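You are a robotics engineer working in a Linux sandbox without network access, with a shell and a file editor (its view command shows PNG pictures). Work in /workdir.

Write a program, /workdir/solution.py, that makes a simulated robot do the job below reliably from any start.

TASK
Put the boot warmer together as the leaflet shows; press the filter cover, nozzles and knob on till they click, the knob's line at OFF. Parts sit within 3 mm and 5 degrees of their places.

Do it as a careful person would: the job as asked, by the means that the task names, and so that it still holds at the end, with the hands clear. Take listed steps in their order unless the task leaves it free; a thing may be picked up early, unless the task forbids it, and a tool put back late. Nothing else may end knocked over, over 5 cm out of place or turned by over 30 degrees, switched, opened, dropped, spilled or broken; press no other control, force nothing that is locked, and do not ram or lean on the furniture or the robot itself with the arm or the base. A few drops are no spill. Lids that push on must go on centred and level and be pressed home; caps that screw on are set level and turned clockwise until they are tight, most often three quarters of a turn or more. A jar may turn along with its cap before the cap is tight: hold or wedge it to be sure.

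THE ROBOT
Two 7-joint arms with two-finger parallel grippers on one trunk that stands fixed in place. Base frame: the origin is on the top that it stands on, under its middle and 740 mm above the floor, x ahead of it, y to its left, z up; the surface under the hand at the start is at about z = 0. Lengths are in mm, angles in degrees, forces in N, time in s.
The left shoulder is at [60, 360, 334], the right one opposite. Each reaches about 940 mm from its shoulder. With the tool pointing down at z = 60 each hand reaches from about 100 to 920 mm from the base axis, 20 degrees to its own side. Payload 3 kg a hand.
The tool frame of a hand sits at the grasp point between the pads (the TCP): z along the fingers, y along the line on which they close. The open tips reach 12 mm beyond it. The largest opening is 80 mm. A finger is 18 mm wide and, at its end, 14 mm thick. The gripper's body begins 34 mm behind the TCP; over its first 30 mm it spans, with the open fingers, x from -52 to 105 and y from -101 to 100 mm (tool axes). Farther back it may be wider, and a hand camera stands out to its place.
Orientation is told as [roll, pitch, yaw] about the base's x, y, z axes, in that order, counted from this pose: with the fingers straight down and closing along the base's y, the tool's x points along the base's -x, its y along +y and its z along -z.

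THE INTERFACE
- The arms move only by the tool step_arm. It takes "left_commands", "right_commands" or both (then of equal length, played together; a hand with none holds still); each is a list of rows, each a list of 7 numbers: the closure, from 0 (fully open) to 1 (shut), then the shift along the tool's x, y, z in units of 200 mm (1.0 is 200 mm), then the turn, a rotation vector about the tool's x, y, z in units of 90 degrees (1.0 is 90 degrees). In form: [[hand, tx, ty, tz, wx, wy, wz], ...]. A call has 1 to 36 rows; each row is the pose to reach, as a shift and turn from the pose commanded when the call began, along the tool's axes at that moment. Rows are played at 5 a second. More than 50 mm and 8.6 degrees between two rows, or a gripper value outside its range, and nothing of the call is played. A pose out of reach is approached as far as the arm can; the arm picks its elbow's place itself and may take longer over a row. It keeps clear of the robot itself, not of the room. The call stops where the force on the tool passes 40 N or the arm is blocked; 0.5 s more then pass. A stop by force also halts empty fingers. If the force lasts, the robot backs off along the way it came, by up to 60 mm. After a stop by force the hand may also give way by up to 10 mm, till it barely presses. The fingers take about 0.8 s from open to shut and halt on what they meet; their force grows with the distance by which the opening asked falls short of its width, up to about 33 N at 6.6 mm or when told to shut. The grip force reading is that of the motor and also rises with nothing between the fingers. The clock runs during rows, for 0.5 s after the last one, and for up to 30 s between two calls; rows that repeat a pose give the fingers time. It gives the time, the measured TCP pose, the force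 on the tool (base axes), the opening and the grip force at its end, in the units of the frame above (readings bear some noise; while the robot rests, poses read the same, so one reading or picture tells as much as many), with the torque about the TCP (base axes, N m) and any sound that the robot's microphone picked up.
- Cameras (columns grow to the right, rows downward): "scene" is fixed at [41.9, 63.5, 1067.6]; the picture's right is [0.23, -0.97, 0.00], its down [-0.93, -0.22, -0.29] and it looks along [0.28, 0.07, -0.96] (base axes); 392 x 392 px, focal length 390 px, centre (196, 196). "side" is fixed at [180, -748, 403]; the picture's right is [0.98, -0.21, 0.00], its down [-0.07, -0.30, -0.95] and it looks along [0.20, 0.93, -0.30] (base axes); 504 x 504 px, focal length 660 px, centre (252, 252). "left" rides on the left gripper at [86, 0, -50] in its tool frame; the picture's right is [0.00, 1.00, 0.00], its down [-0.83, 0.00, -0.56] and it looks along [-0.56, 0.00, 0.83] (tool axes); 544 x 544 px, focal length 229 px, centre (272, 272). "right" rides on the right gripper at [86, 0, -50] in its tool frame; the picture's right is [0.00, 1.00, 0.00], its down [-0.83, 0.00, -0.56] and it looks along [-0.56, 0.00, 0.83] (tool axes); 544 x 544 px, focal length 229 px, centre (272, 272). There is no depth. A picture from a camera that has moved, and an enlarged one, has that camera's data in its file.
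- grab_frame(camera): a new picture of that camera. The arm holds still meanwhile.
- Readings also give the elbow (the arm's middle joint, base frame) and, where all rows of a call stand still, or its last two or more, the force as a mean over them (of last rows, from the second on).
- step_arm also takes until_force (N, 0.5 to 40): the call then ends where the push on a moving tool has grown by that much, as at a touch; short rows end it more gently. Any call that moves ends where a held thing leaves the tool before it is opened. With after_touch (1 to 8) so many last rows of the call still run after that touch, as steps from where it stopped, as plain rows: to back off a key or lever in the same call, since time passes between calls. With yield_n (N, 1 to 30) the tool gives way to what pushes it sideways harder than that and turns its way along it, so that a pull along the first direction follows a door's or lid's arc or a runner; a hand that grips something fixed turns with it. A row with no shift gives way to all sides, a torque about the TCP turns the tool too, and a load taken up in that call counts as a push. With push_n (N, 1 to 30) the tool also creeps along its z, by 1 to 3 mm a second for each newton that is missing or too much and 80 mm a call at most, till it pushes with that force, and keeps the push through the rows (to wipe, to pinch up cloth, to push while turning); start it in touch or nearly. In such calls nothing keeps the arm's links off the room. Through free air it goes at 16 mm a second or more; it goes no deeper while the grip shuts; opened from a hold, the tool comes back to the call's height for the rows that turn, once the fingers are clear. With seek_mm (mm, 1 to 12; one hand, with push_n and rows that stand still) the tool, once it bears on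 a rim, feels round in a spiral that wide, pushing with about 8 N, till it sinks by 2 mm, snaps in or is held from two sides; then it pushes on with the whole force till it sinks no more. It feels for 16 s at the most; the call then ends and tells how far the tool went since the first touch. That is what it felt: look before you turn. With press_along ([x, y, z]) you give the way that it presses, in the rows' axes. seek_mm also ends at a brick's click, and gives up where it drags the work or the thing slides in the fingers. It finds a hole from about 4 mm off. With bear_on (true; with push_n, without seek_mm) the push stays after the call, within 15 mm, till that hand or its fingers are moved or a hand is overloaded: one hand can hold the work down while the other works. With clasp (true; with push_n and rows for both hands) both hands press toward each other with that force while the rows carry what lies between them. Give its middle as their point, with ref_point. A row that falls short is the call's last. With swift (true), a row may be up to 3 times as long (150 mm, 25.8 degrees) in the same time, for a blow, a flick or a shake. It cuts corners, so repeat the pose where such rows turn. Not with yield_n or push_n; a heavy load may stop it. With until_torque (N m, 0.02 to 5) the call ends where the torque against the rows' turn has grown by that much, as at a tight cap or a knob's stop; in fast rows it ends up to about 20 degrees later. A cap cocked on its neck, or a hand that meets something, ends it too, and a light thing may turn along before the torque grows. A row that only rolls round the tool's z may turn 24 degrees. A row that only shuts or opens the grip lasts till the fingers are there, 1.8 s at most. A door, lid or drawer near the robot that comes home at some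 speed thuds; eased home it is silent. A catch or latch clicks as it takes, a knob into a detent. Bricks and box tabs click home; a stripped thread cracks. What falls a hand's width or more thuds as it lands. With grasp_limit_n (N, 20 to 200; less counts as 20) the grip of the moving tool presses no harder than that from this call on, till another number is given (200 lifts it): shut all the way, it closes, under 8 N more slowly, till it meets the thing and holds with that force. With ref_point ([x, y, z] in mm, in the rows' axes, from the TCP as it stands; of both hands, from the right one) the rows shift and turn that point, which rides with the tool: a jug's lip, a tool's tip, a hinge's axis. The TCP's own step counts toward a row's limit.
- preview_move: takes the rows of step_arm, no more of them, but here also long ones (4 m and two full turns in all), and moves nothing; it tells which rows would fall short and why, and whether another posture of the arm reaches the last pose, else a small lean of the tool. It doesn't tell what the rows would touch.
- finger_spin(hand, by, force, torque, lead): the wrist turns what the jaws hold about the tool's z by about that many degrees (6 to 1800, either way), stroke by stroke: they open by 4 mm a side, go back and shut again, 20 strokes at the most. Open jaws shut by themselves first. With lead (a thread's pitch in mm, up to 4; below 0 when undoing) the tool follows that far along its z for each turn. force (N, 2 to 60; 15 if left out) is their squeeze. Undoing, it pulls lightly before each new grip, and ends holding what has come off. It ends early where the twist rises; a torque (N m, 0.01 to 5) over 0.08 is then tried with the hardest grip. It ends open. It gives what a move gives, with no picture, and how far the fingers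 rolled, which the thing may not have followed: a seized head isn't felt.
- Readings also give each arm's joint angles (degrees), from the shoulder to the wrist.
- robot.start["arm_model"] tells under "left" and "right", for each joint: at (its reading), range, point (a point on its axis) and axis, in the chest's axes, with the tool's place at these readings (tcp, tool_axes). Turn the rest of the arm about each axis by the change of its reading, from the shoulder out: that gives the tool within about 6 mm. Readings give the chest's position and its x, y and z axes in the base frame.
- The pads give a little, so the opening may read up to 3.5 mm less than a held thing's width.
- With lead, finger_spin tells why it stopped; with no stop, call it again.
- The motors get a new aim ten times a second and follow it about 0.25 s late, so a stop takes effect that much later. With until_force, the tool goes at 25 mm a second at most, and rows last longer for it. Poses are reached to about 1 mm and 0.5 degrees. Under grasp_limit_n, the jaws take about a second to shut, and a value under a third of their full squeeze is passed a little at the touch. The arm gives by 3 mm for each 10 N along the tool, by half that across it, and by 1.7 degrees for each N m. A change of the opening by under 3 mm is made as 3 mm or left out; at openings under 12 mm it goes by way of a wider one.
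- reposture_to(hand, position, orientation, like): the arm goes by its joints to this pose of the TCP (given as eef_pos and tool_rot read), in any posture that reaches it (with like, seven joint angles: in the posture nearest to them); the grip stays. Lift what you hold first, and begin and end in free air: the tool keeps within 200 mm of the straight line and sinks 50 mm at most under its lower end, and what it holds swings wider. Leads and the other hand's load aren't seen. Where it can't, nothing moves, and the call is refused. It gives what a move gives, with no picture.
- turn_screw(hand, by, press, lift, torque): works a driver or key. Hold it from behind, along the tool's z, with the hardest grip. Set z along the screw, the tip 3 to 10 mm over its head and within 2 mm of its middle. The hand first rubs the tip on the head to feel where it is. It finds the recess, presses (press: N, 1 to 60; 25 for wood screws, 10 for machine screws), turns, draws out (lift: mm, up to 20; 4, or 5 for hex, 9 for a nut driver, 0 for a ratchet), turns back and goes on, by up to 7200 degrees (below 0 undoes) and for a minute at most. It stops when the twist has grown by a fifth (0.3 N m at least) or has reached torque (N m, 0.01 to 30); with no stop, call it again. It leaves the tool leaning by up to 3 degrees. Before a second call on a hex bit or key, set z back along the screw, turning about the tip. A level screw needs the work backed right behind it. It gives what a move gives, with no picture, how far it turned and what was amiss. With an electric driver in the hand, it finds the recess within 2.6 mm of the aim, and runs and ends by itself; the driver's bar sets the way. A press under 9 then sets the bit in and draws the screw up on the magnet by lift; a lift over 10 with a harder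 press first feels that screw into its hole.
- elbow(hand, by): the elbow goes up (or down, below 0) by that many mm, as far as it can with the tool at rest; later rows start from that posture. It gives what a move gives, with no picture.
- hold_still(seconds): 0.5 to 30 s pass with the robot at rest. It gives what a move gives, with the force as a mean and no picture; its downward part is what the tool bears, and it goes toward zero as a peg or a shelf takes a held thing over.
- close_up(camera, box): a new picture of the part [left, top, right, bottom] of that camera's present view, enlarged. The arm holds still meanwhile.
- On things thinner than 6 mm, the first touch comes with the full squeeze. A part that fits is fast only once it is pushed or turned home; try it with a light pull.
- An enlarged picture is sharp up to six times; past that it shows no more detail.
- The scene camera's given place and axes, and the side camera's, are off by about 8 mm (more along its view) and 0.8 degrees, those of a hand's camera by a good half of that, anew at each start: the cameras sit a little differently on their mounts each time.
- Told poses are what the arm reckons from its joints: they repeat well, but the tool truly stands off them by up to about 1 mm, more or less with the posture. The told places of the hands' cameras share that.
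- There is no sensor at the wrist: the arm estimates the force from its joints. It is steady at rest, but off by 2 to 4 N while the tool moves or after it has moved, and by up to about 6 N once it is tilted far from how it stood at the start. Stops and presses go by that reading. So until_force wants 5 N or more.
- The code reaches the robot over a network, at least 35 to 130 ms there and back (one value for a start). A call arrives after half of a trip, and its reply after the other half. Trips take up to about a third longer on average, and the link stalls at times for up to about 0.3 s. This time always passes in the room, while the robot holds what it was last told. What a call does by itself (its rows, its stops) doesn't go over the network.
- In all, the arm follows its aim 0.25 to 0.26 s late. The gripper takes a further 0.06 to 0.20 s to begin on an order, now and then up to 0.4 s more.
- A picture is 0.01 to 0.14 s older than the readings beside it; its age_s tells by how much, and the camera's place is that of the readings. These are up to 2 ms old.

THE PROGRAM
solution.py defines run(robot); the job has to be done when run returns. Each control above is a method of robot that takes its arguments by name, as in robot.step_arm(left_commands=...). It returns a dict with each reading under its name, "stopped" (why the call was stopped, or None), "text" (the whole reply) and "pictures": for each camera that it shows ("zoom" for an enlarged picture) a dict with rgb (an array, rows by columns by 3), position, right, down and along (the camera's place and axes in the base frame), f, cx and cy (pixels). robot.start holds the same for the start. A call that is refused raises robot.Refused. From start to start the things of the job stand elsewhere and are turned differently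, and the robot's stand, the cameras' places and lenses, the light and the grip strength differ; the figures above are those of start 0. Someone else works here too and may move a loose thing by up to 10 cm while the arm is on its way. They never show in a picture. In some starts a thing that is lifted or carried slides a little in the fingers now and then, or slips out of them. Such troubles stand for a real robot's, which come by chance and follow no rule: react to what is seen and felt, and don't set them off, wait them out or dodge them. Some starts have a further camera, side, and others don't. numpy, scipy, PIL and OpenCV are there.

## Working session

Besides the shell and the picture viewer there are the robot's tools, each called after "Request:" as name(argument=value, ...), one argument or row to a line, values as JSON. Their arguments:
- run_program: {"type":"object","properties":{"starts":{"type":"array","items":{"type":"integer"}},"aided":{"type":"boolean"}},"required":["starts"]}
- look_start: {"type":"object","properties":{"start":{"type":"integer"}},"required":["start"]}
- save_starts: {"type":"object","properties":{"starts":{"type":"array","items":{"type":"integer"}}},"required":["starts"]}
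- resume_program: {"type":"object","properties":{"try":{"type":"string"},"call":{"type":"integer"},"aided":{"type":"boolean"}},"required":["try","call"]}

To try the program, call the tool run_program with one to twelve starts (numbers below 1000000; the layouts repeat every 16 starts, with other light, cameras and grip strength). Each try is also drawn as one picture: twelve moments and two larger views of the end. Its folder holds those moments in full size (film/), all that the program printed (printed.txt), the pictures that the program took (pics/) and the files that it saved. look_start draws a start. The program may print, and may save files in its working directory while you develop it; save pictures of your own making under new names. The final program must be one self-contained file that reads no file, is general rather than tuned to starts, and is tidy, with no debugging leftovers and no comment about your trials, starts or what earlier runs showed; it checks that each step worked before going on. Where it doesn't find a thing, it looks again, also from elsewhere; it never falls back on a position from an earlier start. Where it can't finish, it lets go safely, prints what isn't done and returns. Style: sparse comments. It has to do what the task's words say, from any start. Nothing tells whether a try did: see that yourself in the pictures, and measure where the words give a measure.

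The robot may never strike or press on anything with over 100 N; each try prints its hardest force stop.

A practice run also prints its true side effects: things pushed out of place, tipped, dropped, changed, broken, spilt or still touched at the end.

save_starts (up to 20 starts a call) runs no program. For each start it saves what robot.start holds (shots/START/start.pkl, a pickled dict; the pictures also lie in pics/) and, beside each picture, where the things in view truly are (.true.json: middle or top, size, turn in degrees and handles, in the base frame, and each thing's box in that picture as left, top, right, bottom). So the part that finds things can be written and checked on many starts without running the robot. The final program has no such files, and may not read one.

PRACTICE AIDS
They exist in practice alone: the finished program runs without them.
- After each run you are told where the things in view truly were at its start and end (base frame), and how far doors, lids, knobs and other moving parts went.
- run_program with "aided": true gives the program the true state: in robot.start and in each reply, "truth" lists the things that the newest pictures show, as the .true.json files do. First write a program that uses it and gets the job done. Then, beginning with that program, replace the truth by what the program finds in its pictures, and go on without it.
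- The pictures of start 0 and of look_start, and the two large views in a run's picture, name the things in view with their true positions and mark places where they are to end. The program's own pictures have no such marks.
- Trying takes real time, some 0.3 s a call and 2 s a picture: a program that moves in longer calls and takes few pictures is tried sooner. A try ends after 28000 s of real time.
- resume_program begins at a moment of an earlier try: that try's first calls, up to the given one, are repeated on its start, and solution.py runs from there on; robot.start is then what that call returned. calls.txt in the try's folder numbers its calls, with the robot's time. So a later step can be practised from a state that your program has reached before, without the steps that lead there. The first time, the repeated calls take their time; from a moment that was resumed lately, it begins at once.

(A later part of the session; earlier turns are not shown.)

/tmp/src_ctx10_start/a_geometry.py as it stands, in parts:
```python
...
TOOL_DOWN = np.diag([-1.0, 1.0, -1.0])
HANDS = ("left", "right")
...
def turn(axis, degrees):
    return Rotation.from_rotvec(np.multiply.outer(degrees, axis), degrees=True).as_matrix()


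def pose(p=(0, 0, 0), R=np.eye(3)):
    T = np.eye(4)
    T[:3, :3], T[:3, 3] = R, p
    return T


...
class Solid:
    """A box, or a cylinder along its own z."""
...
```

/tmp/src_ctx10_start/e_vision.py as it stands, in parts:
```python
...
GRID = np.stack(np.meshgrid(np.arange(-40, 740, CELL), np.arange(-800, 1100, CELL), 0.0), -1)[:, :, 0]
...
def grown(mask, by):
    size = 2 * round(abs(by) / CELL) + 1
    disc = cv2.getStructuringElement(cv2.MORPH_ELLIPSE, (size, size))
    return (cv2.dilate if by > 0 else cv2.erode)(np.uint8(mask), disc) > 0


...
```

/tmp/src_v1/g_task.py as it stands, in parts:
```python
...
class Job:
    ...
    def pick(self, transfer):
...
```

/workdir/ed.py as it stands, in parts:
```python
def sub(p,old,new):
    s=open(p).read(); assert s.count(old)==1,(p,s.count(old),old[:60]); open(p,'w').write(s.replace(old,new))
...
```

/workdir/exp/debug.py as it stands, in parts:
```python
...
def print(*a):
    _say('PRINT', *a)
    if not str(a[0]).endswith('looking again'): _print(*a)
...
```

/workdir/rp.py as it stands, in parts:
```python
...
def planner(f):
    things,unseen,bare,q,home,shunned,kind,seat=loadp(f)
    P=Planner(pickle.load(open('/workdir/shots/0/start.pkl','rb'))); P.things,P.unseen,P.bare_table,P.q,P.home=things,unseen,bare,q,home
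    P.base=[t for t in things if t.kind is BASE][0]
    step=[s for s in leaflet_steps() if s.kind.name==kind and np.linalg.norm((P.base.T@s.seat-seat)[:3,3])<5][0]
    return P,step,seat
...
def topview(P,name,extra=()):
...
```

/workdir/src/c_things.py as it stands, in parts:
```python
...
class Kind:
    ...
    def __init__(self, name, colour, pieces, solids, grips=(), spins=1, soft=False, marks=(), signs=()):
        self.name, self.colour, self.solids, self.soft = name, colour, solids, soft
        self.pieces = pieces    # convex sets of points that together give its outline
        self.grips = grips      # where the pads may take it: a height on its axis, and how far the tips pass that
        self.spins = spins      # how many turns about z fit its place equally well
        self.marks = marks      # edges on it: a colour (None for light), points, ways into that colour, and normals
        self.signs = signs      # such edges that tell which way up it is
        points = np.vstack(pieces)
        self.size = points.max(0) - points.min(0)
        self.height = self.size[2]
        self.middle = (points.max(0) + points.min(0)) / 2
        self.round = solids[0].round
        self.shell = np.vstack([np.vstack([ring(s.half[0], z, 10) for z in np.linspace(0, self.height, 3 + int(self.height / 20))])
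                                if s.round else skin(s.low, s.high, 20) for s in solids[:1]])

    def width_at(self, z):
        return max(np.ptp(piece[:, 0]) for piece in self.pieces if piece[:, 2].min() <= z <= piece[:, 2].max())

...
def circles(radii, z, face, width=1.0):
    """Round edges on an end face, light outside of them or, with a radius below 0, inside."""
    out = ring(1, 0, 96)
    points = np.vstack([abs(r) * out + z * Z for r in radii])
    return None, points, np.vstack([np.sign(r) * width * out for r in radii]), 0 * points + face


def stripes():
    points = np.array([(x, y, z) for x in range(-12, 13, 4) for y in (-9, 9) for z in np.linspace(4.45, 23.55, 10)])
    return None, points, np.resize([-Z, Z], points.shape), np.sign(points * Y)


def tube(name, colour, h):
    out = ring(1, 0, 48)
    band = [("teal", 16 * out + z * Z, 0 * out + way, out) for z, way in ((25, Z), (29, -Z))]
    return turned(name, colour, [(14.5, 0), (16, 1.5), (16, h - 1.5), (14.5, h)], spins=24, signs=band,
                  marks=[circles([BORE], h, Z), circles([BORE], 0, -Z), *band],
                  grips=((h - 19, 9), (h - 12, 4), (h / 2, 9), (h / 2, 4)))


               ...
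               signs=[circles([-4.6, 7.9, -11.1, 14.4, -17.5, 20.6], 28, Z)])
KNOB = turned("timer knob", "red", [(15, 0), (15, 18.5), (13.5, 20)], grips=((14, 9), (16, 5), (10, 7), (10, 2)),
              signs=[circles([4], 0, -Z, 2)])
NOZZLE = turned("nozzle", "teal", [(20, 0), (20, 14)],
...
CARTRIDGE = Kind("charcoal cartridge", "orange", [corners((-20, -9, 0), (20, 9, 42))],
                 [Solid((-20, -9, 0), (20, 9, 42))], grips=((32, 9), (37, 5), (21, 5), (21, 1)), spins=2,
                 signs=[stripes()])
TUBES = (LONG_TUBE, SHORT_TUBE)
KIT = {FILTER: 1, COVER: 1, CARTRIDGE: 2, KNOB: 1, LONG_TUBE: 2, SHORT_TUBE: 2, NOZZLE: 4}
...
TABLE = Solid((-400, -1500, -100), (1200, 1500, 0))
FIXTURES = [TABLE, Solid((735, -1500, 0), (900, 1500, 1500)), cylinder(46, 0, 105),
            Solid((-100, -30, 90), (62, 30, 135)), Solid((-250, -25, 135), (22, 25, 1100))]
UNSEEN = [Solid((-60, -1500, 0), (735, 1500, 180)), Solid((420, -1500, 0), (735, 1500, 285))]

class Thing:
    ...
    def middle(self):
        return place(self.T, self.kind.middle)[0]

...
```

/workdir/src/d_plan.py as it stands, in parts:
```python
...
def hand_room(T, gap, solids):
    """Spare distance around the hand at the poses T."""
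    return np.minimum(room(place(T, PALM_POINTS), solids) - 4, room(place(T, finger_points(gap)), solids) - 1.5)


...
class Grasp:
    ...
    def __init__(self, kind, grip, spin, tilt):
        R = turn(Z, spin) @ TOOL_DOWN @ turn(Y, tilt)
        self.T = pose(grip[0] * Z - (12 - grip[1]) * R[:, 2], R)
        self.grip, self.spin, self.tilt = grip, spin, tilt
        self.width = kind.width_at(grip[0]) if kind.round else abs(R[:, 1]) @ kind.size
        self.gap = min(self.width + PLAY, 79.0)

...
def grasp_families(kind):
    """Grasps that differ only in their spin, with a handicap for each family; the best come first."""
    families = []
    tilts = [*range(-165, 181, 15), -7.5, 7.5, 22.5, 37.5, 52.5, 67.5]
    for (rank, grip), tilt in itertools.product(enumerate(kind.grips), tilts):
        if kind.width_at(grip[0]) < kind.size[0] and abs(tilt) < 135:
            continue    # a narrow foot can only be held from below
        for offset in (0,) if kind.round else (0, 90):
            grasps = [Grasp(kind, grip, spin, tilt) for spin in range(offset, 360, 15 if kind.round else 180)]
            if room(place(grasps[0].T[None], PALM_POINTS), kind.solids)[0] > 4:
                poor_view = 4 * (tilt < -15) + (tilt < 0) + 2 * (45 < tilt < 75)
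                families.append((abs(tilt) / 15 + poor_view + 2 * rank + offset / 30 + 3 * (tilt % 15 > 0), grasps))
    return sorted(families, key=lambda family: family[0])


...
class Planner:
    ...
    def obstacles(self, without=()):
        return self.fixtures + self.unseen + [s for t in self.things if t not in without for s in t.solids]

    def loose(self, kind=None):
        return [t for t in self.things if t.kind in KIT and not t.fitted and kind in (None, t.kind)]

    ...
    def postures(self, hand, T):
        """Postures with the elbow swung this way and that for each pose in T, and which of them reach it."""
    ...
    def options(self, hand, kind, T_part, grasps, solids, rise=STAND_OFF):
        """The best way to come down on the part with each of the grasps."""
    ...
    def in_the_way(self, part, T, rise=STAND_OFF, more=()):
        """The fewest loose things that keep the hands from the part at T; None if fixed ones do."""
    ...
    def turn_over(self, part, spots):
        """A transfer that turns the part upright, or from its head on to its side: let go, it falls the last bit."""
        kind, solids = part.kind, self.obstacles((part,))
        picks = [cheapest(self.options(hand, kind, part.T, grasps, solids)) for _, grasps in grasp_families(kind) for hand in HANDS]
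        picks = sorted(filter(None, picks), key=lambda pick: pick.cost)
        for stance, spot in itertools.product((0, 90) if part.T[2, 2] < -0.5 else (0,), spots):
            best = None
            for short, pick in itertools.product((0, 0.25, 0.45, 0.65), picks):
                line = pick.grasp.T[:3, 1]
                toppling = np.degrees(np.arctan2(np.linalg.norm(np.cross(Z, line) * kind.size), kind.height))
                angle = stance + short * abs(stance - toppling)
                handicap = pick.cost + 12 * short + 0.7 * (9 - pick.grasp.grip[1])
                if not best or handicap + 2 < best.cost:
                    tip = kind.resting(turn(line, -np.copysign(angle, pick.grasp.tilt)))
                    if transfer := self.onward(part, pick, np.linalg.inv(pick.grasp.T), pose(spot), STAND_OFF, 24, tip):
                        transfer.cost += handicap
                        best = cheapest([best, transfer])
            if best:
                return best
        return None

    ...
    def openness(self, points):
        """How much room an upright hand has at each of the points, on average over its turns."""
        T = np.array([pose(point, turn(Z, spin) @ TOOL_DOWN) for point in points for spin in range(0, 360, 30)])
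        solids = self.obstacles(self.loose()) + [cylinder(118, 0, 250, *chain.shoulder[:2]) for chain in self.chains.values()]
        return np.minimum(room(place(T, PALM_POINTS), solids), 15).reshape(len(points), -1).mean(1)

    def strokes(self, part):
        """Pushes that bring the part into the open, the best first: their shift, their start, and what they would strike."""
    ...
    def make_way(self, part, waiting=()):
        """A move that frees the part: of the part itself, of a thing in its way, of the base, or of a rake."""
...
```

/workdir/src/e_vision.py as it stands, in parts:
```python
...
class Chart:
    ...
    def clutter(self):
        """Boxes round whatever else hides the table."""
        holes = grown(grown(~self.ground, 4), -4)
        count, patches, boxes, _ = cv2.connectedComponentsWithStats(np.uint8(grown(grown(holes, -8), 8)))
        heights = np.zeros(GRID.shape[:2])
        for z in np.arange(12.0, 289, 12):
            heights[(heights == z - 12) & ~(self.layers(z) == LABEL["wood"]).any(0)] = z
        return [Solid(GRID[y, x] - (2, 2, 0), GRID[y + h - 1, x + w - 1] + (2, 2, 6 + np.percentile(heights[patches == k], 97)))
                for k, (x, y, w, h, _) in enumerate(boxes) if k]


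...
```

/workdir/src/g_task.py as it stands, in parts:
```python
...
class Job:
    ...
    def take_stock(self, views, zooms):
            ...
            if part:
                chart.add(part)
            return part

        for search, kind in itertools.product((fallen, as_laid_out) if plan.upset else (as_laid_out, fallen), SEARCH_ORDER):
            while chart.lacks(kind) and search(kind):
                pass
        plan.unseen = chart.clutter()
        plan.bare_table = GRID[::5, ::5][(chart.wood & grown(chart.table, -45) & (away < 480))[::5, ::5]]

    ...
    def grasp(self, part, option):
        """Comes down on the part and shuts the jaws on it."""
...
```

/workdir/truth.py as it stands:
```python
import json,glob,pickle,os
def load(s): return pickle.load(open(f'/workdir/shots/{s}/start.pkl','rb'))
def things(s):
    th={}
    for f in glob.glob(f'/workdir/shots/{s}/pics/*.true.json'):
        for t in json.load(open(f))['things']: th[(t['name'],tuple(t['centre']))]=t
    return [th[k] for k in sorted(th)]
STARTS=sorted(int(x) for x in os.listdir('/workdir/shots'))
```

```bash
cd /workdir && cp -r src /tmp/src_ctx11_start && cat ed.py t_deck2.py t_drop.py rp.py
```

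```text
def sub(p,old,new):
    s=open(p).read(); assert s.count(old)==1,(p,s.count(old),old[:60]); open(p,'w').write(s.replace(old,new))
def between(p,a,b,new):
    s=open(p).read(); i=s.index(a); j=s.index(b,i); open(p,'w').write(s[:i]+new+s[j:])
A,B,C,P,V,R,G,D=[f'/workdir/src/{n}.py' for n in 'a_geometry b_arm c_things d_plan e_vision f_robot g_task'.split()]+['/workdir/exp/debug.py']
from rp import *
import sys,time
def lean(T): return np.degrees(np.arccos(np.clip(-T[2,2],-1,1)))*(1 if T[2,0]>0 else -1)
def attempt(P,part):
    line=''
    for n in range(6):
        if part.upright and part.T[2,3]<20: return line+'UP'
        P.stuck=[]; t=P.make_way(part)
        if not t: return line+'NONE'
        h=t.pick.hand; P.q[other_hand(h)]=PARKED[other_hand(h)]
        a=Router(P,h,t.pick.q_above,t.pick.grasp.gap).route(); P.q[h]=t.pick.q_above
        if t.part.kind is COLLAR: return line+'SLIDE'
        b=Router(P,h,t.put.q_above,t.pick.grasp.width,t.part,np.linalg.inv(t.pick.grasp.T)).route(); P.q[h]=t.put.q_above
        end=t.goal@t.spin; bad='' if a and b else ' NOROUTE'
        line+=f"{h[0]} {t.pick.grasp.grip} w{t.pick.grasp.width:.0f} leans {lean(part.T@t.pick.grasp.T):.0f},{lean(end@t.pick.grasp.T):.0f} end {np.degrees(np.arccos(end[2,2].clip(-1,1))):.0f} c{t.cost:.0f}{bad} | "
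        R=part.kind.level(end[:3,:3]); part.T=shifted(part.kind.resting(R),place(end,part.kind.middle)[0]*(1,1,0))
    return line
f=sys.argv[1]
P,step,seat=planner(f); part=P.loose(step.kind)[0]
print(attempt(P,part))
rng=np.random.default_rng(1)
for n in range(int(sys.argv[2])):
    P,step,seat=planner(f); part=P.loose(step.kind)[0]; kind=part.kind
    ang=(0,90,90,170)[n%4]
    while True:
        p=np.r_[rng.uniform(-155,155),rng.uniform(-72,72),60.3]
        part.T=P.base.T@shifted(kind.resting(turn(Z,yaw:=rng.uniform(0,360))@turn(X,ang)),p)
        if room(place(part.T[None],np.vstack(kind.pieces)),[x for x in P.obstacles((part,)) if x is not TABLE])[0]>0: break
    t0=time.time(); print(ang,p[:2].round(),round(yaw)%180,attempt(P,part),'%.0f s'%(time.time()-t0),flush=True)
# t_drop.py seeds... : Monte Carlo of dropped parts; prints only how the planner copes
from t_plan import *
def short(k): return k.name.split()[-1][:4]
ATT={CARTRIDGE:[(X,90)]*5+[(Y,90),(Y,180),(Y,0)],KNOB:[(X,90),(X,180),(X,0)],COVER:[(X,180),(X,0),(X,180),(X,90)],FILTER:[(X,0)],NOZZLE:[(X,90),(X,90),(X,172),(X,0)],LONG_TUBE:[(X,90)],SHORT_TUBE:[(X,90)]}
def case(seed):
    rng=np.random.default_rng(seed); s=seed%16
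    P,base=setup(s); steps=leaflet_steps(); k=rng.integers(13)
    lf=[t for t in P.things if t.kind is LEAFLET and abs(t.T[1,3]-base.T[1,3])<200][0]
    board=[t for t in P.things if t.kind is BOARD][0]; back=board.T[0,3]+357; edge=board.T[1,3]+125
    P.things.append(Thing(LEAFLET,pose((back-213,board.T[1,3]-995,0),turn(Z,-90))))
    if hasattr(P,'wall'): P.wall=wall_at(back)
    for st in steps[:k]:
        part=P.loose(st.kind)[rng.integers(len(P.loose(st.kind)))]; part.T=base.T@st.seat; part.fitted=True
    st=steps[k]; kind=st.kind; part=P.loose(kind)[rng.integers(len(P.loose(kind)))]; a,b=part.middle,(base.T@st.seat)[:3,3]
    others=[x for x in P.obstacles((part,)) if x is not TABLE]
    shell=np.vstack([*kind.pieces,kind.shell])
    for n in range(300):
        if n%60==0: t=rng.uniform(0,0.8)*(rng.random()<0.7)
        p=a+t*(b-a)+rng.normal(0,50,3); axis,ang=ATT[kind][rng.integers(len(ATT[kind]))]
        deck=BASE.solids[0].at(base.T).distance(p*(1,1,0)+30*Z)<-8; p[2]=60.2*deck
        part.T=shifted(kind.resting(turn(Z,rng.uniform(0,360))@turn(axis,ang)),p)
        if -20<p[0]<back-10 and p[1]<edge-10 and room(place(part.T[None],shell),others)[0]>0: break
    local=place(np.linalg.inv(base.T),part.middle)[0]
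    zone='deck' if deck else 'gap' if abs(local[0])<200 and local[1]>80 else 'back' if p[0]>520 else 'foot' if min(np.linalg.norm((p-c.shoulder)[:2]) for c in P.chains.values())<200 else 'mast' if np.hypot(*p[:2])<150 else 'other'
    return P,st,part,f'{seed} {short(kind)} {ang}{"xy"[axis.argmax()]} {zone} {part.middle[:2].round()} loc{local[:2].round()}: '
def play(P,st,part):
    base,line=P.base,''
    for n in range(9):
        if part.upright and P.in_the_way(part,part.T)==[]: return line+'UP'
        P.stuck=[]; t=P.make_way(part)
        if not t: return line+'NONE'
        h=t.pick.hand; P.q[other_hand(h)]=PARKED[other_hand(h)]; P.q[h]=t.put.q_above if t.put else t.pick.q_above
        if t.part.kind is COLLAR:
            b0=base.T; base.T=dragged(base.T,t.part.T[:3,3],t.goal[:3,3]-t.part.T[:3,3]); line+='SLIDE | '
            for x in P.things:
                if x.fitted or x is part and x.middle[2]>62 and b0[2,3]==0 and BASE.solids[0].at(b0).distance(x.middle*(1,1,0)+30*Z)<0: x.T=base.T@np.linalg.inv(b0)@x.T
            continue
        if t.stroke: t.stroke[0].T=shifted(t.stroke[0].T,t.stroke[1]); line+=f'RAKE {t.stroke[1][:2].round()} | '; continue
        end=t.goal@t.spin
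        if t.part is not part: t.part.T=end; line+=f'move {short(t.part.kind)} | '; continue
        line+=f"{h[0]} {t.pick.grasp.grip} w{t.pick.grasp.width:.0f} end {np.degrees(np.arccos(end[2,2].clip(-1,1))):.0f} c{t.cost:.0f} | "
        part.T=shifted(part.kind.resting(part.kind.level(end[:3,:3])),place(end,part.kind.middle)[0]*(1,1,0))
    return line+'LOOP'
if __name__=='__main__':
    for seed in map(int,sys.argv[1:]):
        t0=time.time(); P,st,part,line=case(seed)
        print(line+('EASY' if P.in_the_way(part,part.T)==[] else play(P,st,part)),'%.0f s'%(time.time()-t0),flush=True)
from dev import *
import pickle
def un(x):
    if isinstance(x,dict) and 'view' in x:
        cam=Camera(); cam.error=x['error']; cam.wood=x['wood']; T=x['told']
        return View(dict(rgb=cv2.imdecode(x['view'],1),position=T[:3,3],right=T[:3,0],down=T[:3,1],along=T[:3,2],f=x['f'],cx=x['centre'][0],cy=x['centre'][1]),cam,un(x['hand']),x['arms'])
    if isinstance(x,dict) and 'solid' in x: return Solid(*x['solid'])
    if isinstance(x,dict) and 'thing' in x:
        t=Thing(NAMES.get(x['thing'],COLLAR),x['T']); t.fitted=x['fitted']; return t
    if isinstance(x,(list,tuple)): return [un(y) for y in x]
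    return x
def loadp(f): return un(pickle.load(open(f,'rb')))
def planner(f):
    things,unseen,bare,q,home,shunned,kind,seat=loadp(f)
    P=Planner(pickle.load(open('/workdir/shots/0/start.pkl','rb'))); P.things,P.unseen,P.bare_table,P.q,P.home=things,unseen,bare,q,home
    P.base=[t for t in things if t.kind is BASE][0]
    step=[s for s in leaflet_steps() if s.kind.name==kind and np.linalg.norm((P.base.T@s.seat-seat)[:3,3])<5][0]
    return P,step,seat
def overlay(view,things,name):
    im=np.ascontiguousarray(np.clip(255*(view.rgb/255)**0.75,0,255).astype(np.uint8))
    for th in things:
        pts=outline(view,th.kind.pieces,th.T,70)[0]
        if th.kind is BASE: pts=np.vstack([pts,base_rims()[1]])
        for u in view.project(place(th.T,pts)):
            if abs(u).max()<3000: cv2.circle(im,tuple(((u-.5)*16).astype(int).tolist()),12,(255,255,0),-1,cv2.LINE_AA,4)
    cv2.imwrite(name,im[...,::-1])
def topview(P,name,extra=()):
    im=np.full((900,800,3),255,np.uint8); c=P.base.T[1,3]
    px=lambda p: np.stack([400-(p[...,1]-c)*0.9,800-p[...,0]*0.9],-1)
    for s,col in [(s,(200,200,200)) for s in P.fixtures if s is not TABLE]+[(s,(0,0,255)) for s in P.unseen]+[(s,(0,120,0)) for t in P.things for s in t.solids]+[(s,(255,0,0)) for s in extra]:
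        pts=np.vstack([ring(s.half[0],z,24) for z in (-s.half[2],s.half[2])])@s.R.T+s.centre if s.round else place(s.T,corners(s.low,s.high))
        cv2.polylines(im,[cv2.convexHull(np.int32(px(pts)))],True,col,1); cv2.putText(im,str(int(pts[:,2].max())),tuple(np.int32(px(s.centre)).tolist()),0,.35,col)
    for p in px(P.bare_table): cv2.circle(im,tuple(np.int32(p).tolist()),1,(150,200,255),-1)
    cv2.imwrite(name,im)
```

```bash
cd /workdir && export PYTHONPATH=/workdir OMP_NUM_THREADS=1 && python3 - <<'E'
from ed import *
sub(C,'''grips=((h - 19, 9), (h - 12, 4), (h / 2, 9), (h / 2, 4)))''','''grips=((h - 19, 9), (h - 12, 4), (h / 2, 9), (h / 2, 4), (19, 9), (12, 4)))''')
sub(C,'''self.grips = grips      # where the pads may take it: a height on its axis, and how far the tips pass that''',
 '''self.grips = grips      # holds: a height on its axis, how far the tips pass that, and for end to end a roll''')
sub(C,'''grips=((14, 9), (16, 5), (10, 7), (10, 2)),
              signs=[circles([4], 0, -Z, 2)])''','''signs=[circles([4], 0, -Z, 2)],
              grips=((14, 9), (16, 5), (10, 7), (10, 2), (10, 3, 90), (10, 3, -90)))''')
sub(C,'''[Solid((-20, -9, 0), (20, 9, 42))], grips=((32, 9), (37, 5), (21, 5), (21, 1)), spins=2,
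                 signs=[stripes()])''','''[Solid((-20, -9, 0), (20, 9, 42))], spins=2, signs=[stripes()],
                 grips=((32, 9), (37, 5), (21, 5), (21, 1), (21, 3, 90), (21, 3, -90)))''')
sub(P,'''        R = turn(Z, spin) @ TOOL_DOWN @ turn(Y, tilt)
        self.T = pose(grip[0] * Z - (12 - grip[1]) * R[:, 2], R)
        self.grip, self.spin, self.tilt = grip, spin, tilt
        self.width = kind.width_at(grip[0]) if kind.round else abs(R[:, 1]) @ kind.size
''','''        height, self.bite, roll = (*grip, 0)[:3]
        R = turn(Z, spin) @ turn(X, roll) @ TOOL_DOWN @ turn(Y, tilt)
        self.T = pose(height * Z - (12 - self.bite) * R[:, 2], R)
        self.grip, self.spin, self.tilt = grip, spin, tilt
        self.width = kind.width_at(height) if kind.round and not roll else abs(R[:, 1]) @ kind.size
''')
sub(P,'''0.7 * (9 - pick.grasp.grip[1])''','''0.7 * (9 - pick.grasp.bite)''')
sub(P,'''        if kind.width_at(grip[0]) < kind.size[0] and abs(tilt) < 135:
            continue    # a narrow foot can only be held from below
        for offset in (0,) if kind.round else (0, 90):
''','''        if kind.width_at(grip[0]) < kind.size[0] and abs(tilt) < 135:
            continue    # a narrow foot can only be held from below
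        if grip[2:] and (tilt if kind.round else tilt % 15 or not -90 < tilt <= 90):
            continue    # from end to end, tilts repeat what the spins give
        for offset in (0,) if kind.round or grip[2:] else (0, 90):
''')
E
for f in runs/044_start106/p469.pkl runs/044_start111/p239.pkl; do ( time python3 t_deck2.py $f 0 ) 2>&1 | head -3; done
```

```text
Traceback (most recent call last):
  File "/workdir/t_deck2.py", line 1, in <module>
    from rp import *
Traceback (most recent call last):
  File "/workdir/t_deck2.py", line 1, in <module>
    from rp import *
```

```bash
cd /workdir && export PYTHONPATH=/workdir OMP_NUM_THREADS=1 && cat dev.py | head -30; python3 t_deck2.py runs/044_start106/p469.pkl 0 2>&1 | tail -8
```

```text
import glob,sys,time
from truth import *
exec(compile(''.join(open(f).read() for f in sorted(glob.glob('/workdir/src/*.py'))),'src','exec'))
np.set_printoptions(precision=1,suppress=True,linewidth=200)
RED_GEAR = turned('small gear', 'red', [(16, 0), (16, 10), (6, 20)]); YELLOW_GEAR = turned('large gear', 'yellow', [(24, 0), (24, 10)], [(7, 10), (7, 46)])
NAMES={k.name:k for k in (FILTER,COVER,KNOB,NOZZLE,LONG_TUBE,SHORT_TUBE,CARTRIDGE,BASE,BOARD,LEAFLET,RED_GEAR,YELLOW_GEAR)}
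def true_things(s):
    out=[]; seen=[]
    for ss in STARTS:
        if ss%16!=s%16: continue
        for t in things(ss):
            if t['name'] not in NAMES or any(n==t['name'] and np.linalg.norm(np.subtract(c,t['centre']))<9 for n,c in seen): continue
            seen.append((t['name'],t['centre']))
            k=NAMES[t['name']]; c=np.array(t['centre']); R=turn(Z,t['yaw'])
            if t['tilt']==90: R=R@turn(Y,90); T=pose(c-R@k.middle,R)
            elif k is LEAFLET: T=pose([*(c-R@[0,96,0])[:2],0],R)
            elif k is BASE: T=pose([*(c-R@[0,1.5,0])[:2],0],R)
            else: T=pose([*c[:2],t['foot_top_z'][0]],R)
            out.append(Thing(k,T))
    return out
    from rp import *
  File "/workdir/rp.py", line 1, in <module>
    from dev import *
  File "/workdir/dev.py", line 3, in <module>
    exec(compile(''.join(open(f).read() for f in sorted(glob.glob('/workdir/src/*.py'))),'src','exec'))
    ~~~~^^^^^^^^^^^^^^^^^^^^^^^^^^^^^^^^^^^^^^^^^^^^^^^^^^^^^^^^^^^^^^^^^^^^^^^^^^^^^^^^^^^^^^^^^^^^^^^
  File "src", line 7, in <module>
ModuleNotFoundError: No module named 'cv2'
```

```bash
cd /workdir && echo $PYTHONPATH; export OMP_NUM_THREADS=1; for f in runs/044_start106/p469.pkl runs/044_start111/p239.pkl; do ( time python3 t_deck2.py $f 0 ) 2>&1 | head -3; done
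```

```text
l (12, 4) w32 leans -17,-2 end 90 c85 | l (80.0, 9) w32 leans -15,75 end 0 c19 | UP

real	0m36.658s
NONE

real	0m14.133s
```

```bash
cd /workdir && export OMP_NUM_THREADS=1; cat > /tmp/a.py <<'E'
from rp import *
P,step,seat=planner('runs/044_start111/p239.pkl'); part=P.loose(step.kind)[0]
print(part.T.round(2), part.middle)
topview(P,'/tmp/a.png',part.solids)
for s in P.unseen: print(s.low,s.high)
for t in P.things: print(t.kind.name,t.middle.round(),t.fitted)
print(P.in_the_way(part,part.T))
solids=P.obstacles((part,))
for h,gs in grasp_families(part.kind):
    for g in gs:
        T=part.T@g.T
        lean=np.degrees(np.arccos(-T[2,2]))
        if lean<62 and abs(T[2,1])<.72:
            r=[(round(float(hand_room(T[None],g.gap,[s])[0]),1),i) for i,s in enumerate(solids)]
            print(g.grip,g.tilt,g.spin,round(lean),sorted(r)[:2])
print(P.openness([part.middle]))
for s in P.strokes(part): print(s[0],s[1][:3,3],[t.kind.name for t in s[2]])
E
python3 /tmp/a.py
```

```text
[[  0.3  -0.    1.  602. ]
 [ -1.   -0.    0.3 318.8]
 [ -0.   -1.   -0.    9. ]
 [  0.    0.    0.    1. ]] [622.3 324.2   9. ]
[ 522. -782.    0.] [ 710. -410.  294.]
[ 122. -762.    0.] [ 418. -466.  294.]
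[ 310. -534.    0.] [ 334. -486.   18.]
[ 390. -422.    0.] [ 430. -378.   54.]
[ 218. -418.    0.] [ 258. -382.   66.]
[ 302. -418.    0.] [ 342. -378.   54.]
[ 262. -338.    0.] [ 286. -310.   30.]
[ 346. -338.    0.] [ 374. -314.   30.]
[ 666. -134.    0.] [710.  78. 294.]
[666.  70.   0.] [710. 286. 294.]
warmer base [370. 132.  43.] False
air filter [330. 130.  74.] True
filter cover [330. 130.  76.] True
charcoal cartridge [325. 201.  83.] True
leaflet [586.  79. 132.] False
peg board [379. 381.   8.] False
nozzle [ 413. -112.   21.] False
nozzle [ 436. -229.   21.] False
nozzle [ 293. -145.   21.] False
nozzle [ 295. -254.   21.] False
timer knob [137. -69.  10.] False
long tube [204. 134.  80.] False
long tube [216. 371.  80.] False
short tube [480. 459.  50.] False
short tube [226. 486.  50.] False
charcoal cartridge [622. 324.   9.] False
None
(32, 9) 30 270 60 [(-70.1, 1), (-53.4, 0)]
(32, 9) 45 270 45 [(-65.9, 1), (-38.1, 0)]
(37, 5) 30 270 60 [(-72.4, 1), (-52.8, 0)]
(32, 9) 75 270 15 [(-31.6, 33), (-29.9, 1)]
(37, 5) 45 270 45 [(-73.5, 1), (-35.3, 0)]
(21, 3, 90) 0 0 0 [(-25.6, 33), (-0.0, 1)]
(32, 9) 37.5 270 52 [(-75.1, 1), (-52.4, 0)]
(32, 9) 60 270 30 [(-40.7, 1), (-25.7, 20)]
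(32, 9) 90 270 0 [(-33.2, 33), (-23.4, 20)]
(21, 5) 30 270 60 [(-65.7, 1), (-52.8, 0)]
(21, 3, 90) 15 0 15 [(-33.0, 33), (-25.5, 20)]
(32, 9) -30 90 60 [(-70.1, 1), (-24.9, 20)]
(32, 9) 105 270 15 [(-33.4, 33), (-11.5, 20)]
(37, 5) 75 270 15 [(-35.7, 1), (-28.3, 33)]
(21, 5) 45 270 45 [(-58.1, 1), (-35.3, 0)]
(21, 3, 90) -15 0 15 [(-11.4, 33), (2.3, 0)]
(21, 3, 90) 30 0 30 [(-33.6, 33), (-25.9, 20)]
(21, 3, -90) 0 180 0 [(-24.1, 33), (-3.4, 20)]
(37, 5) 37.5 270 52 [(-77.7, 1), (-50.0, 0)]
(32, 9) -45 90 45 [(-68.5, 1), (-25.9, 20)]
(32, 9) 120 270 30 [(-32.9, 33), (-4.8, 0)]
(37, 5) 60 270 30 [(-47.4, 1), (-26.0, 20)]
(37, 5) 90 270 0 [(-33.9, 33), (-25.2, 20)]
(21, 1) 30 270 60 [(-69.0, 1), (-52.4, 0)]
(21, 3, 90) 45 0 45 [(-33.3, 33), (-25.0, 20)]
(21, 3, -90) 15 180 15 [(-27.9, 33), (1.3, 20)]
(32, 9) 52.5 270 38 [(-54.4, 1), (-25.4, 20)]
(32, 9) -60 90 30 [(-43.3, 1), (-26.0, 20)]
(32, 9) 135 270 45 [(-33.9, 33), (-5.2, 0)]
(37, 5) -30 90 60 [(-75.0, 1), (-25.6, 20)]
(37, 5) 105 270 15 [(-33.6, 33), (-15.4, 20)]
(21, 5) 75 270 15 [(-33.4, 33), (-25.2, 20)]
(21, 1) 45 270 45 [(-60.8, 1), (-32.5, 0)]
(21, 3, -90) -15 180 15 [(-32.6, 33), (-18.2, 20)]
(21, 3, -90) 30 180 30 [(-28.6, 33), (0.4, 0)]
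(32, 9) 67.5 270 23 [(-35.7, 1), (-25.9, 20)]
(21, 5) 37.5 270 52 [(-67.5, 1), (-50.0, 0)]
(32, 9) -75 90 15 [(-29.1, 33), (-25.5, 20)]
(32, 9) 150 270 60 [(-32.0, 33), (-18.9, 0)]
(37, 5) -45 90 45 [(-76.1, 1), (-25.8, 20)]
(37, 5) 120 270 30 [(-33.4, 33), (-1.9, 20)]
(21, 5) 60 270 30 [(-32.0, 1), (-26.0, 20)]
(21, 5) 90 270 0 [(-32.4, 33), (-24.9, 20)]
(21, 3, -90) 45 180 45 [(-9.6, 33), (-1.0, 0)]
(37, 5) 52.5 270 38 [(-61.6, 1), (-25.7, 20)]
(32, 9) -90 90 0 [(-34.0, 33), (-23.4, 20)]
(37, 5) -60 90 30 [(-50.0, 1), (-26.0, 20)]
(37, 5) 135 270 45 [(-33.6, 33), (-2.4, 0)]
(21, 5) -30 90 60 [(-68.3, 1), (-25.1, 20)]
(21, 5) 105 270 15 [(-33.5, 33), (-2.7, 34)]
(21, 1) 75 270 15 [(-33.6, 33), (-26.0, 20)]
(21, 3, 90) 60 0 60 [(-34.0, 33), (-26.0, 20)]
(37, 5) 67.5 270 23 [(-42.0, 1), (-25.5, 20)]
(21, 1) 37.5 270 52 [(-70.6, 1), (-47.6, 0)]
(32, 9) -105 90 15 [(-34.0, 33), (-12.1, 20)]
(37, 5) -75 90 15 [(-25.8, 33), (-25.6, 20)]
(21, 5) -45 90 45 [(-60.7, 1), (-25.8, 20)]
(21, 5) 120 270 30 [(-33.6, 33), (-1.7, 34)]
(21, 1) 60 270 30 [(-33.9, 1), (-25.9, 20)]
(21, 1) 90 270 0 [(-33.8, 33), (-24.9, 20)]
(21, 3, 90) -30 0 30 [(-2.4, 0), (5.2, 33)]
(21, 5) 52.5 270 38 [(-46.1, 1), (-25.0, 20)]
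(32, 9) -120 90 30 [(-33.7, 33), (-7.6, 0)]
(37, 5) -90 90 0 [(-32.8, 33), (-24.2, 20)]
(21, 5) -60 90 30 [(-34.6, 1), (-26.0, 20)]
(21, 5) 135 270 45 [(-33.4, 33), (-2.4, 0)]
(21, 1) -30 90 60 [(-71.6, 1), (-25.9, 20)]
(21, 1) 105 270 15 [(-34.0, 33), (1.1, 20)]
(21, 3, 90) -45 0 45 [(-33.9, 0), (-2.5, 47)]
(21, 3, -90) 60 180 60 [(-15.9, 0), (-7.7, 47)]
(21, 5) 67.5 270 23 [(-26.5, 1), (-25.5, 20)]
(32, 9) -135 90 45 [(-38.1, 0), (-33.9, 33)]
(37, 5) -105 90 15 [(-33.3, 33), (-16.0, 20)]
(21, 5) -75 90 15 [(-33.7, 33), (-25.2, 20)]
(21, 5) 150 270 60 [(-33.1, 33), (-16.9, 0)]
(21, 1) -45 90 45 [(-63.4, 1), (-25.0, 20)]
(21, 1) 120 270 30 [(-34.0, 33), (-0.9, 34)]
(21, 3, 90) -60 0 60 [(-51.8, 0), (-17.7, 47)]
(21, 3, -90) -30 180 30 [(-34.0, 33), (-25.2, 20)]
(21, 1) 52.5 270 38 [(-48.5, 1), (-25.9, 20)]
(32, 9) -150 90 60 [(-53.4, 0), (-32.0, 33)]
(37, 5) -120 90 30 [(-33.4, 33), (-4.1, 0)]
(21, 5) -90 90 0 [(-33.5, 33), (-24.2, 20)]
(21, 1) -60 90 30 [(-36.5, 1), (-25.9, 20)]
(21, 1) 135 270 45 [(-34.0, 33), (-2.6, 34)]
(21, 3, -90) -45 180 45 [(-33.9, 0), (-33.7, 33)]
(21, 1) 67.5 270 23 [(-28.0, 1), (-25.1, 20)]
(37, 5) -135 90 45 [(-35.3, 0), (-33.6, 33)]
(21, 5) -105 90 15 [(-33.9, 33), (-2.7, 34)]
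(21, 1) -75 90 15 [(-32.8, 33), (-26.0, 20)]
(21, 1) 150 270 60 [(-33.9, 33), (-14.9, 0)]
(21, 3, -90) -60 180 60 [(-51.8, 0), (-34.0, 33)]
(21, 5) -120 90 30 [(-33.6, 33), (-4.1, 0)]
(21, 1) -90 90 0 [(-33.8, 33), (-24.2, 20)]
(21, 5) -135 90 45 [(-35.3, 0), (-33.4, 33)]
(21, 1) -105 90 15 [(-34.0, 33), (0.5, 20)]
(21, 5) -150 90 60 [(-52.8, 0), (-33.1, 33)]
(21, 1) -120 90 30 [(-33.9, 33), (-0.9, 34)]
(21, 1) -135 90 45 [(-34.0, 33), (-32.5, 0)]
(21, 1) -150 90 60 [(-52.4, 0), (-33.9, 33)]
[-27.2]
[-142.   38.    0.] [671.5 311.    4. ] []
```

View /tmp/a.png

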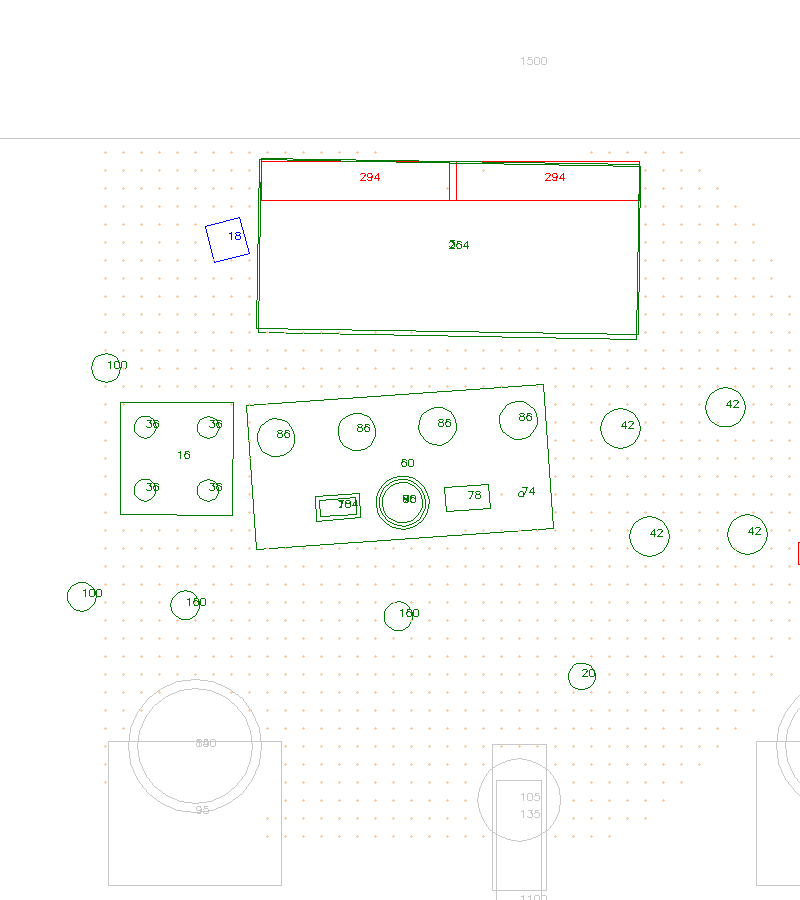

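```bash
cd /workdir && export OMP_NUM_THREADS=1; cat t_plan.py | head -50; cat exp/debug.py | head -80
```

```text
from dev import *
def setup(s):
    P=Planner(load(s)); P.things=true_things(s); P.q=dict(PARKED); P.unseen=[]
    base=[t for t in P.things if t.kind is BASE][0]; by=base.T[1,3]; P.base=base; P.home=base.T
    if not [t for t in P.things if t.kind is LEAFLET and abs(t.T[1,3]-by)<200]: P.things.append(Thing(LEAFLET,pose((522,by,0),turn(Z,-90))))
    if not [t for t in P.things if t.kind is BOARD]: P.things.append(Thing(BOARD,pose((378,by+265,0))))
    edge=[t for t in P.things if t.kind is BOARD][0].T[1,3]+130
    g=np.array([(x,y,0.) for x in range(100,640,20) for y in np.arange(by-400,edge-45,20)]); P.bare_table=g
    return P,base
if __name__=='__main__':
  for s in map(int,sys.argv[1:]):
    P,base=setup(s); line=f'== {s}: '; t0=time.time()
    for st in leaflet_steps():
      for n in range(8):
        goal=base.T@st.seat
        r=P.next_transfer(st,goal)
        if not r:
            part=P.loose(st.kind)[0]; line+=f"{st.kind.name} FAIL{part.middle} | "; part.T=goal; part.fitted=True; break
        pick,put,part=r.pick,r.put,r.part; h=pick.hand; P.q[other_hand(h)]=PARKED[other_hand(h)]
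        a=Router(P,h,pick.q_above,pick.grasp.gap).route(); P.q[h]=pick.q_above
        if part.kind is COLLAR:
            d=r.goal[:3,3]-part.T[:3,3]; b0=base.T; base.T=dragged(base.T,part.T[:3,3],d)
            for t in P.things:
                if t.fitted: t.T=base.T@np.linalg.inv(b0)@t.T
            line+=f'SLIDE {d[:2]} {np.round(gap_between(base.T,P.home))} {h[0]} c{r.cost:.0f} {bool(a)} | '; continue
        b=Router(P,h,put.q_above,pick.grasp.width,part,np.linalg.inv(pick.grasp.T)).route(); P.q[h]=put.q_above
        fin=r.goal is goal
        line+=f"{part.kind.name.split()[-1][:4]}{'' if fin else ' ASIDE'+str(part.T[:2,3].round())+str(r.goal[:2,3].round())} {h[0]}{pick.grasp.tilt}{'F' if abs(pick.q[4])>110 else ''} c{r.cost:.0f}{'' if a and b else ' NOROUTE'+str((bool(a),bool(b)))} | "
        part.T=r.goal
        if fin: part.fitted=True; break
    print(line,round(time.time()-t0),flush=True)


# ---- development logging
import time as _time, pickle as _pickle
np.set_printoptions(precision=1, suppress=True, linewidth=260)
_LOG = open('debug.txt', 'w', buffering=1)
def _say(*a): print(*a, file=_LOG)
_N = [0]; _ARMS = []
_print = print
def _say(*a): _print(*a, file=_LOG)
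def print(*a):
    _say('PRINT', *a)
    if not str(a[0]).endswith('looking again'): _print(*a)
_call = Arms.call
def _logged(self, control, **k):
    if not _ARMS: _ARMS.append(self)
    _N[0] += 1
    try: r = _call(self, control, **k)
    except Trouble as e: _say(f'#{_N[0]}', e); raise
    h = k.get('hand') or ('left' if 'left_commands' in k else 'right')
    opts = {a: b for a, b in k.items() if not a.endswith('commands') and a not in ('position', 'orientation', 'like', 'hand', 'box', 'press_along')}
    if control == 'step_arm' or r.get('stopped') or r.get('heard'):
        _say(f"  #{_N[0]} t{r['clock']} {control[:4]} {h[0]}", opts or '', self.tool(h)[:3, 3], 'F', np.array(r[h + '_ft_force']), 'gap', self.gap(h), r[h + '_gripper_force'],
             'touch' if 'as much as was asked' in str(r.get('stopped')) else ('STOP ' + str(r['stopped'])[:110]) if r.get('stopped') else '', ('HEARD ' + str(r['heard'])) if r.get('heard') else '', r.get(f'the {h} tool went since the first touch', ''))
    return r
Arms.call = _logged
def _overlay(view, things, name):
    im = np.ascontiguousarray(np.clip(255 * (view.rgb / 255) ** 0.75, 0, 255).astype(np.uint8))
    for th in things:
        pts = base_rims()[1] if th.kind is BASE else outline(view, th.kind.pieces, th.T, 70)[0]
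        for u in view.project(place(th.T, pts)):
            if abs(u).max() < 3000: cv2.circle(im, tuple(((u - .5) * 16).astype(int).tolist()), 14, (255, 255, 0), -1, cv2.LINE_AA, 4)
    cv2.imwrite(f'v{_N[0]:03d}_{name}.jpg', im[..., ::-1])
def _plain(x):
    if isinstance(x, View): return dict(view=cv2.imencode('.jpg', np.uint8(x.rgb), [1, 97, cv2.IMWRITE_JPEG_SAMPLING_FACTOR, 0x111111])[1], told=x.told, f=x.f, centre=x.centre, error=x.camera.error, wood=x.camera.wood, hand=[_plain(s) for s in x.hand], arms=x.arms)
    if isinstance(x, Solid): return dict(solid=(x.low, x.high, x.round, x.T))
    if isinstance(x, Thing): return dict(thing=x.kind.name, T=x.T, fitted=x.fitted)
    if isinstance(x, (list, tuple)): return [_plain(y) for y in x]
    return x
def _wrap_fit(name):
    f = globals()[name]
    def g(thing, *a, **k):
        views = [x for x in a if isinstance(x, View)] or next(x for x in a if isinstance(x, list))
        if len(views) > 2: return f(thing, *a, **k)
        rec = (name, _plain(thing), [_plain([y for y in x if y is not thing] if isinstance(x, list) else x) for x in a], k)
        T0 = thing.T; r = f(thing, *a, **k)
        rv = Rotation.from_matrix(thing.T[:3, :3] @ T0[:3, :3].T).as_rotvec(degrees=True)
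        _say(f'    @{_N[0]} {name} {thing.kind.name} ->', thing.T[:3, 3], 'by', thing.T[:3, 3] - T0[:3, 3], rv, np.round(np.array(r, float), 2).tolist() if r is not None else '')
        tag = f'{name}_{thing.kind.name.split()[-1][:4]}'
        _overlay(views[0], [thing], tag)
        _pickle.dump(rec, open(f'v{_N[0]:03d}_{tag}.pkl', 'wb'))
        return r
    globals()[name] = g
for _n in ('settle', 'settle_base', 'settle_held', 'knob_line', 'which_way_up'): _wrap_fit(_n)
_next = Planner.next_transfer
def _next_logged(self, step, seat, *a, **k):
    _pickle.dump((_plain(self.things), _plain(self.unseen), self.bare_table, self.q, self.home, self.shunned, step.kind.name, seat), open(f'p{_N[0]:03d}.pkl', 'wb'))
    t0 = _time.process_time(); t = _next(self, step, seat, *a, **k)
    _say(f'== #{_N[0]}', step.kind.name, *((t.part.kind.name, t.part.middle, 'FIT' if t.goal is seat else f'ASIDE {t.goal[:3, 3]} tip {np.degrees(np.arccos(t.tip[2, 2].clip(-1, 1))):.0f}', t.pick.hand, 'tilt', t.pick.grasp.tilt, 'z', round(t.pick.grasp.T[2, 3]), 'cost', round(t.cost)) if t else ['NONE']), round(_time.process_time() - t0), 's')
    return t
Planner.next_transfer = _next_logged
_stock = Job.take_stock
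def _stock_logged(self, views, *a, **k):
    _pickle.dump((_plain(views), _plain([self.plan.base] + self.fitted())), open(f'stock{_N[0]:03d}.pkl', 'wb'))
    r = _stock(self, views, *a, **k)
    _say(f'STOCK #{_N[0]}', ' '.join(f"{t.kind.name[:4] if t.kind in TUBES else t.kind.name.split()[-1][:4]}{'' if t.upright else '~'}({','.join(map(str, t.middle.round().astype(int)))})" for t in self.plan.things if not t.fitted))
    return r
Job.take_stock = _stock_logged
_confirm = Job.confirm
def _confirm_logged(self, part, merit):
    n = _N[0]; r = _confirm(self, part, merit)
    if _N[0] > n: _say('  confirm', part.kind.name, part.middle, round(merit, 2), r)
    return r
Job.confirm = _confirm_logged
_tumbled = settle_tumbled
def settle_tumbled(part, guesses, views, things):
    _pickle.dump((_plain(part), guesses, _plain(views), _plain(things)), open(f'ins{_N[0]:03d}.pkl', 'wb'))
    m = part.middle; r = _tumbled(part, guesses, views, things)
    _say(f'  INSPECT #{_N[0]}', part.kind.name, m, '->', part.middle, 'tilt', round(np.degrees(np.arccos(part.T[2, 2].clip(-1, 1)))), 'share', round(r, 2), len(views), 'views', round(colour_share(part, views, things), 2))
    _overlay(views[0], [part], 'inspect')
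```

```bash
cd /workdir && export OMP_NUM_THREADS=1 && python3 - <<'E'
from ed import *
sub(C,'''Solid((735, -1500, 0), (900, 1500, 1500))''','''Solid((750, -1500, 0), (900, 1500, 1500))''')
sub(C,'''UNSEEN = [Solid((-60, -1500, 0), (735, 1500, 180)), Solid((420, -1500, 0), (735, 1500, 285))]''','''UNSEEN = [Solid((-60, -1500, 0), (750, 1500, 180)), Solid((420, -1500, 0), (750, 1500, 285))]''')
sub(V,'''        """Boxes round whatever else hides the table."""
''','''        """Boxes round whatever else hides the table, and the wall behind it."""
        wall = Solid((GRID[self.table][:, 0].max() + 10, -1500, 0), (900, 1500, 1500))
''')
sub(V,'''                for k, (x, y, w, h, _) in enumerate(boxes) if k]
''','''                for k, (x, y, w, h, _) in enumerate(boxes) if k] + [wall]
''')
sub(V,"count, patches, boxes, _ = cv2.connectedComponentsWithStats","_, patches, boxes, _ = cv2.connectedComponentsWithStats")
sub(G,"grown(chart.table, -45)","grown(chart.table, -65)")
sub(P,'''    tilts = [*range(-165, 181, 15), -7.5, 7.5, 22.5, 37.5, 52.5, 67.5]
    for (rank, grip), tilt in itertools.product(enumerate(kind.grips), tilts):
''','''    for (rank, grip), tilt in itertools.product(enumerate(kind.grips), np.arange(-172.5, 181, 7.5)):
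''')
sub(P,'''(tilt if kind.round else tilt % 15 or not -90 < tilt <= 90)''','''(tilt if kind.round else not -90 < tilt <= 90)''')
sub(C,"(21, 3, 90), (21, 3, -90)","(21, 1, 90), (21, 1, -90)")
E
sed -i 's/^def planner(f):/def planner(f,wall=None):/' rp.py
cat > /tmp/a.py <<'E'
from rp import *
for k in KIT: print(k.name,len(grasp_families(k)))
E
python3 /tmp/a.py;  for f in runs/044_start106/p469.pkl runs/044_start111/p239.pkl; do ( time python3 t_deck2.py $f 0 ) 2>&1 | head -3; done
```

```text
air filter 144
filter cover 136
charcoal cartridge 392
timer knob 194
long tube 150
short tube 162
nozzle 170
r (19, 9) w32 leans -2,-2 end 90 c79 | l (80.0, 9) w32 leans -15,75 end 0 c20 | UP

real	1m17.882s
l (148, 4) w32 leans -64,30 end 0 c11 | UP

real	0m27.684s
```

```bash
cd /workdir && export OMP_NUM_THREADS=1; cat > /tmp/a.py <<'E'
from rp import *
P,step,seat=planner('runs/044_start111/p239.pkl'); part=P.loose(step.kind)[0]
print(P.in_the_way(part,part.T))
solids=P.obstacles((part,))
for h,gs in grasp_families(part.kind):
    for g in gs:
        T=part.T@g.T
        lean=np.degrees(np.arccos(-T[2,2]))
        if lean<62 and abs(T[2,1])<.72:
            r=sorted([(round(float(hand_room(T[None],g.gap,[s])[0]),1),i) for i,s in enumerate(solids)])
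            if r[0][0]>-3: print(g.grip,g.tilt,g.spin,round(lean),r[:2],[len(P.options(h,part.kind,part.T,[g],solids)) for h in HANDS],[P.postures(h,T[None])[1].sum() for h in HANDS])
P.stuck=[]; t=P.make_way(part); print(t.part.kind.name,t.stroke,t.goal[:3,3])
E
python3 /tmp/a.py
```

```text
None
(21, 1, 90) -30.0 0 30 [(-0.6, 0), (6.2, 33)] [0, 0] [np.int64(7), np.int64(0)]
(21, 1, 90) -22.5 0 23 [(-2.6, 33), (3.1, 0)] [0, 0] [np.int64(7), np.int64(0)]
long tube (<dev.Thing object at 0x7f5f2b50f7d0>, array([40.6, 10.9,  0. ])) [578.8 312.6   4. ]
```

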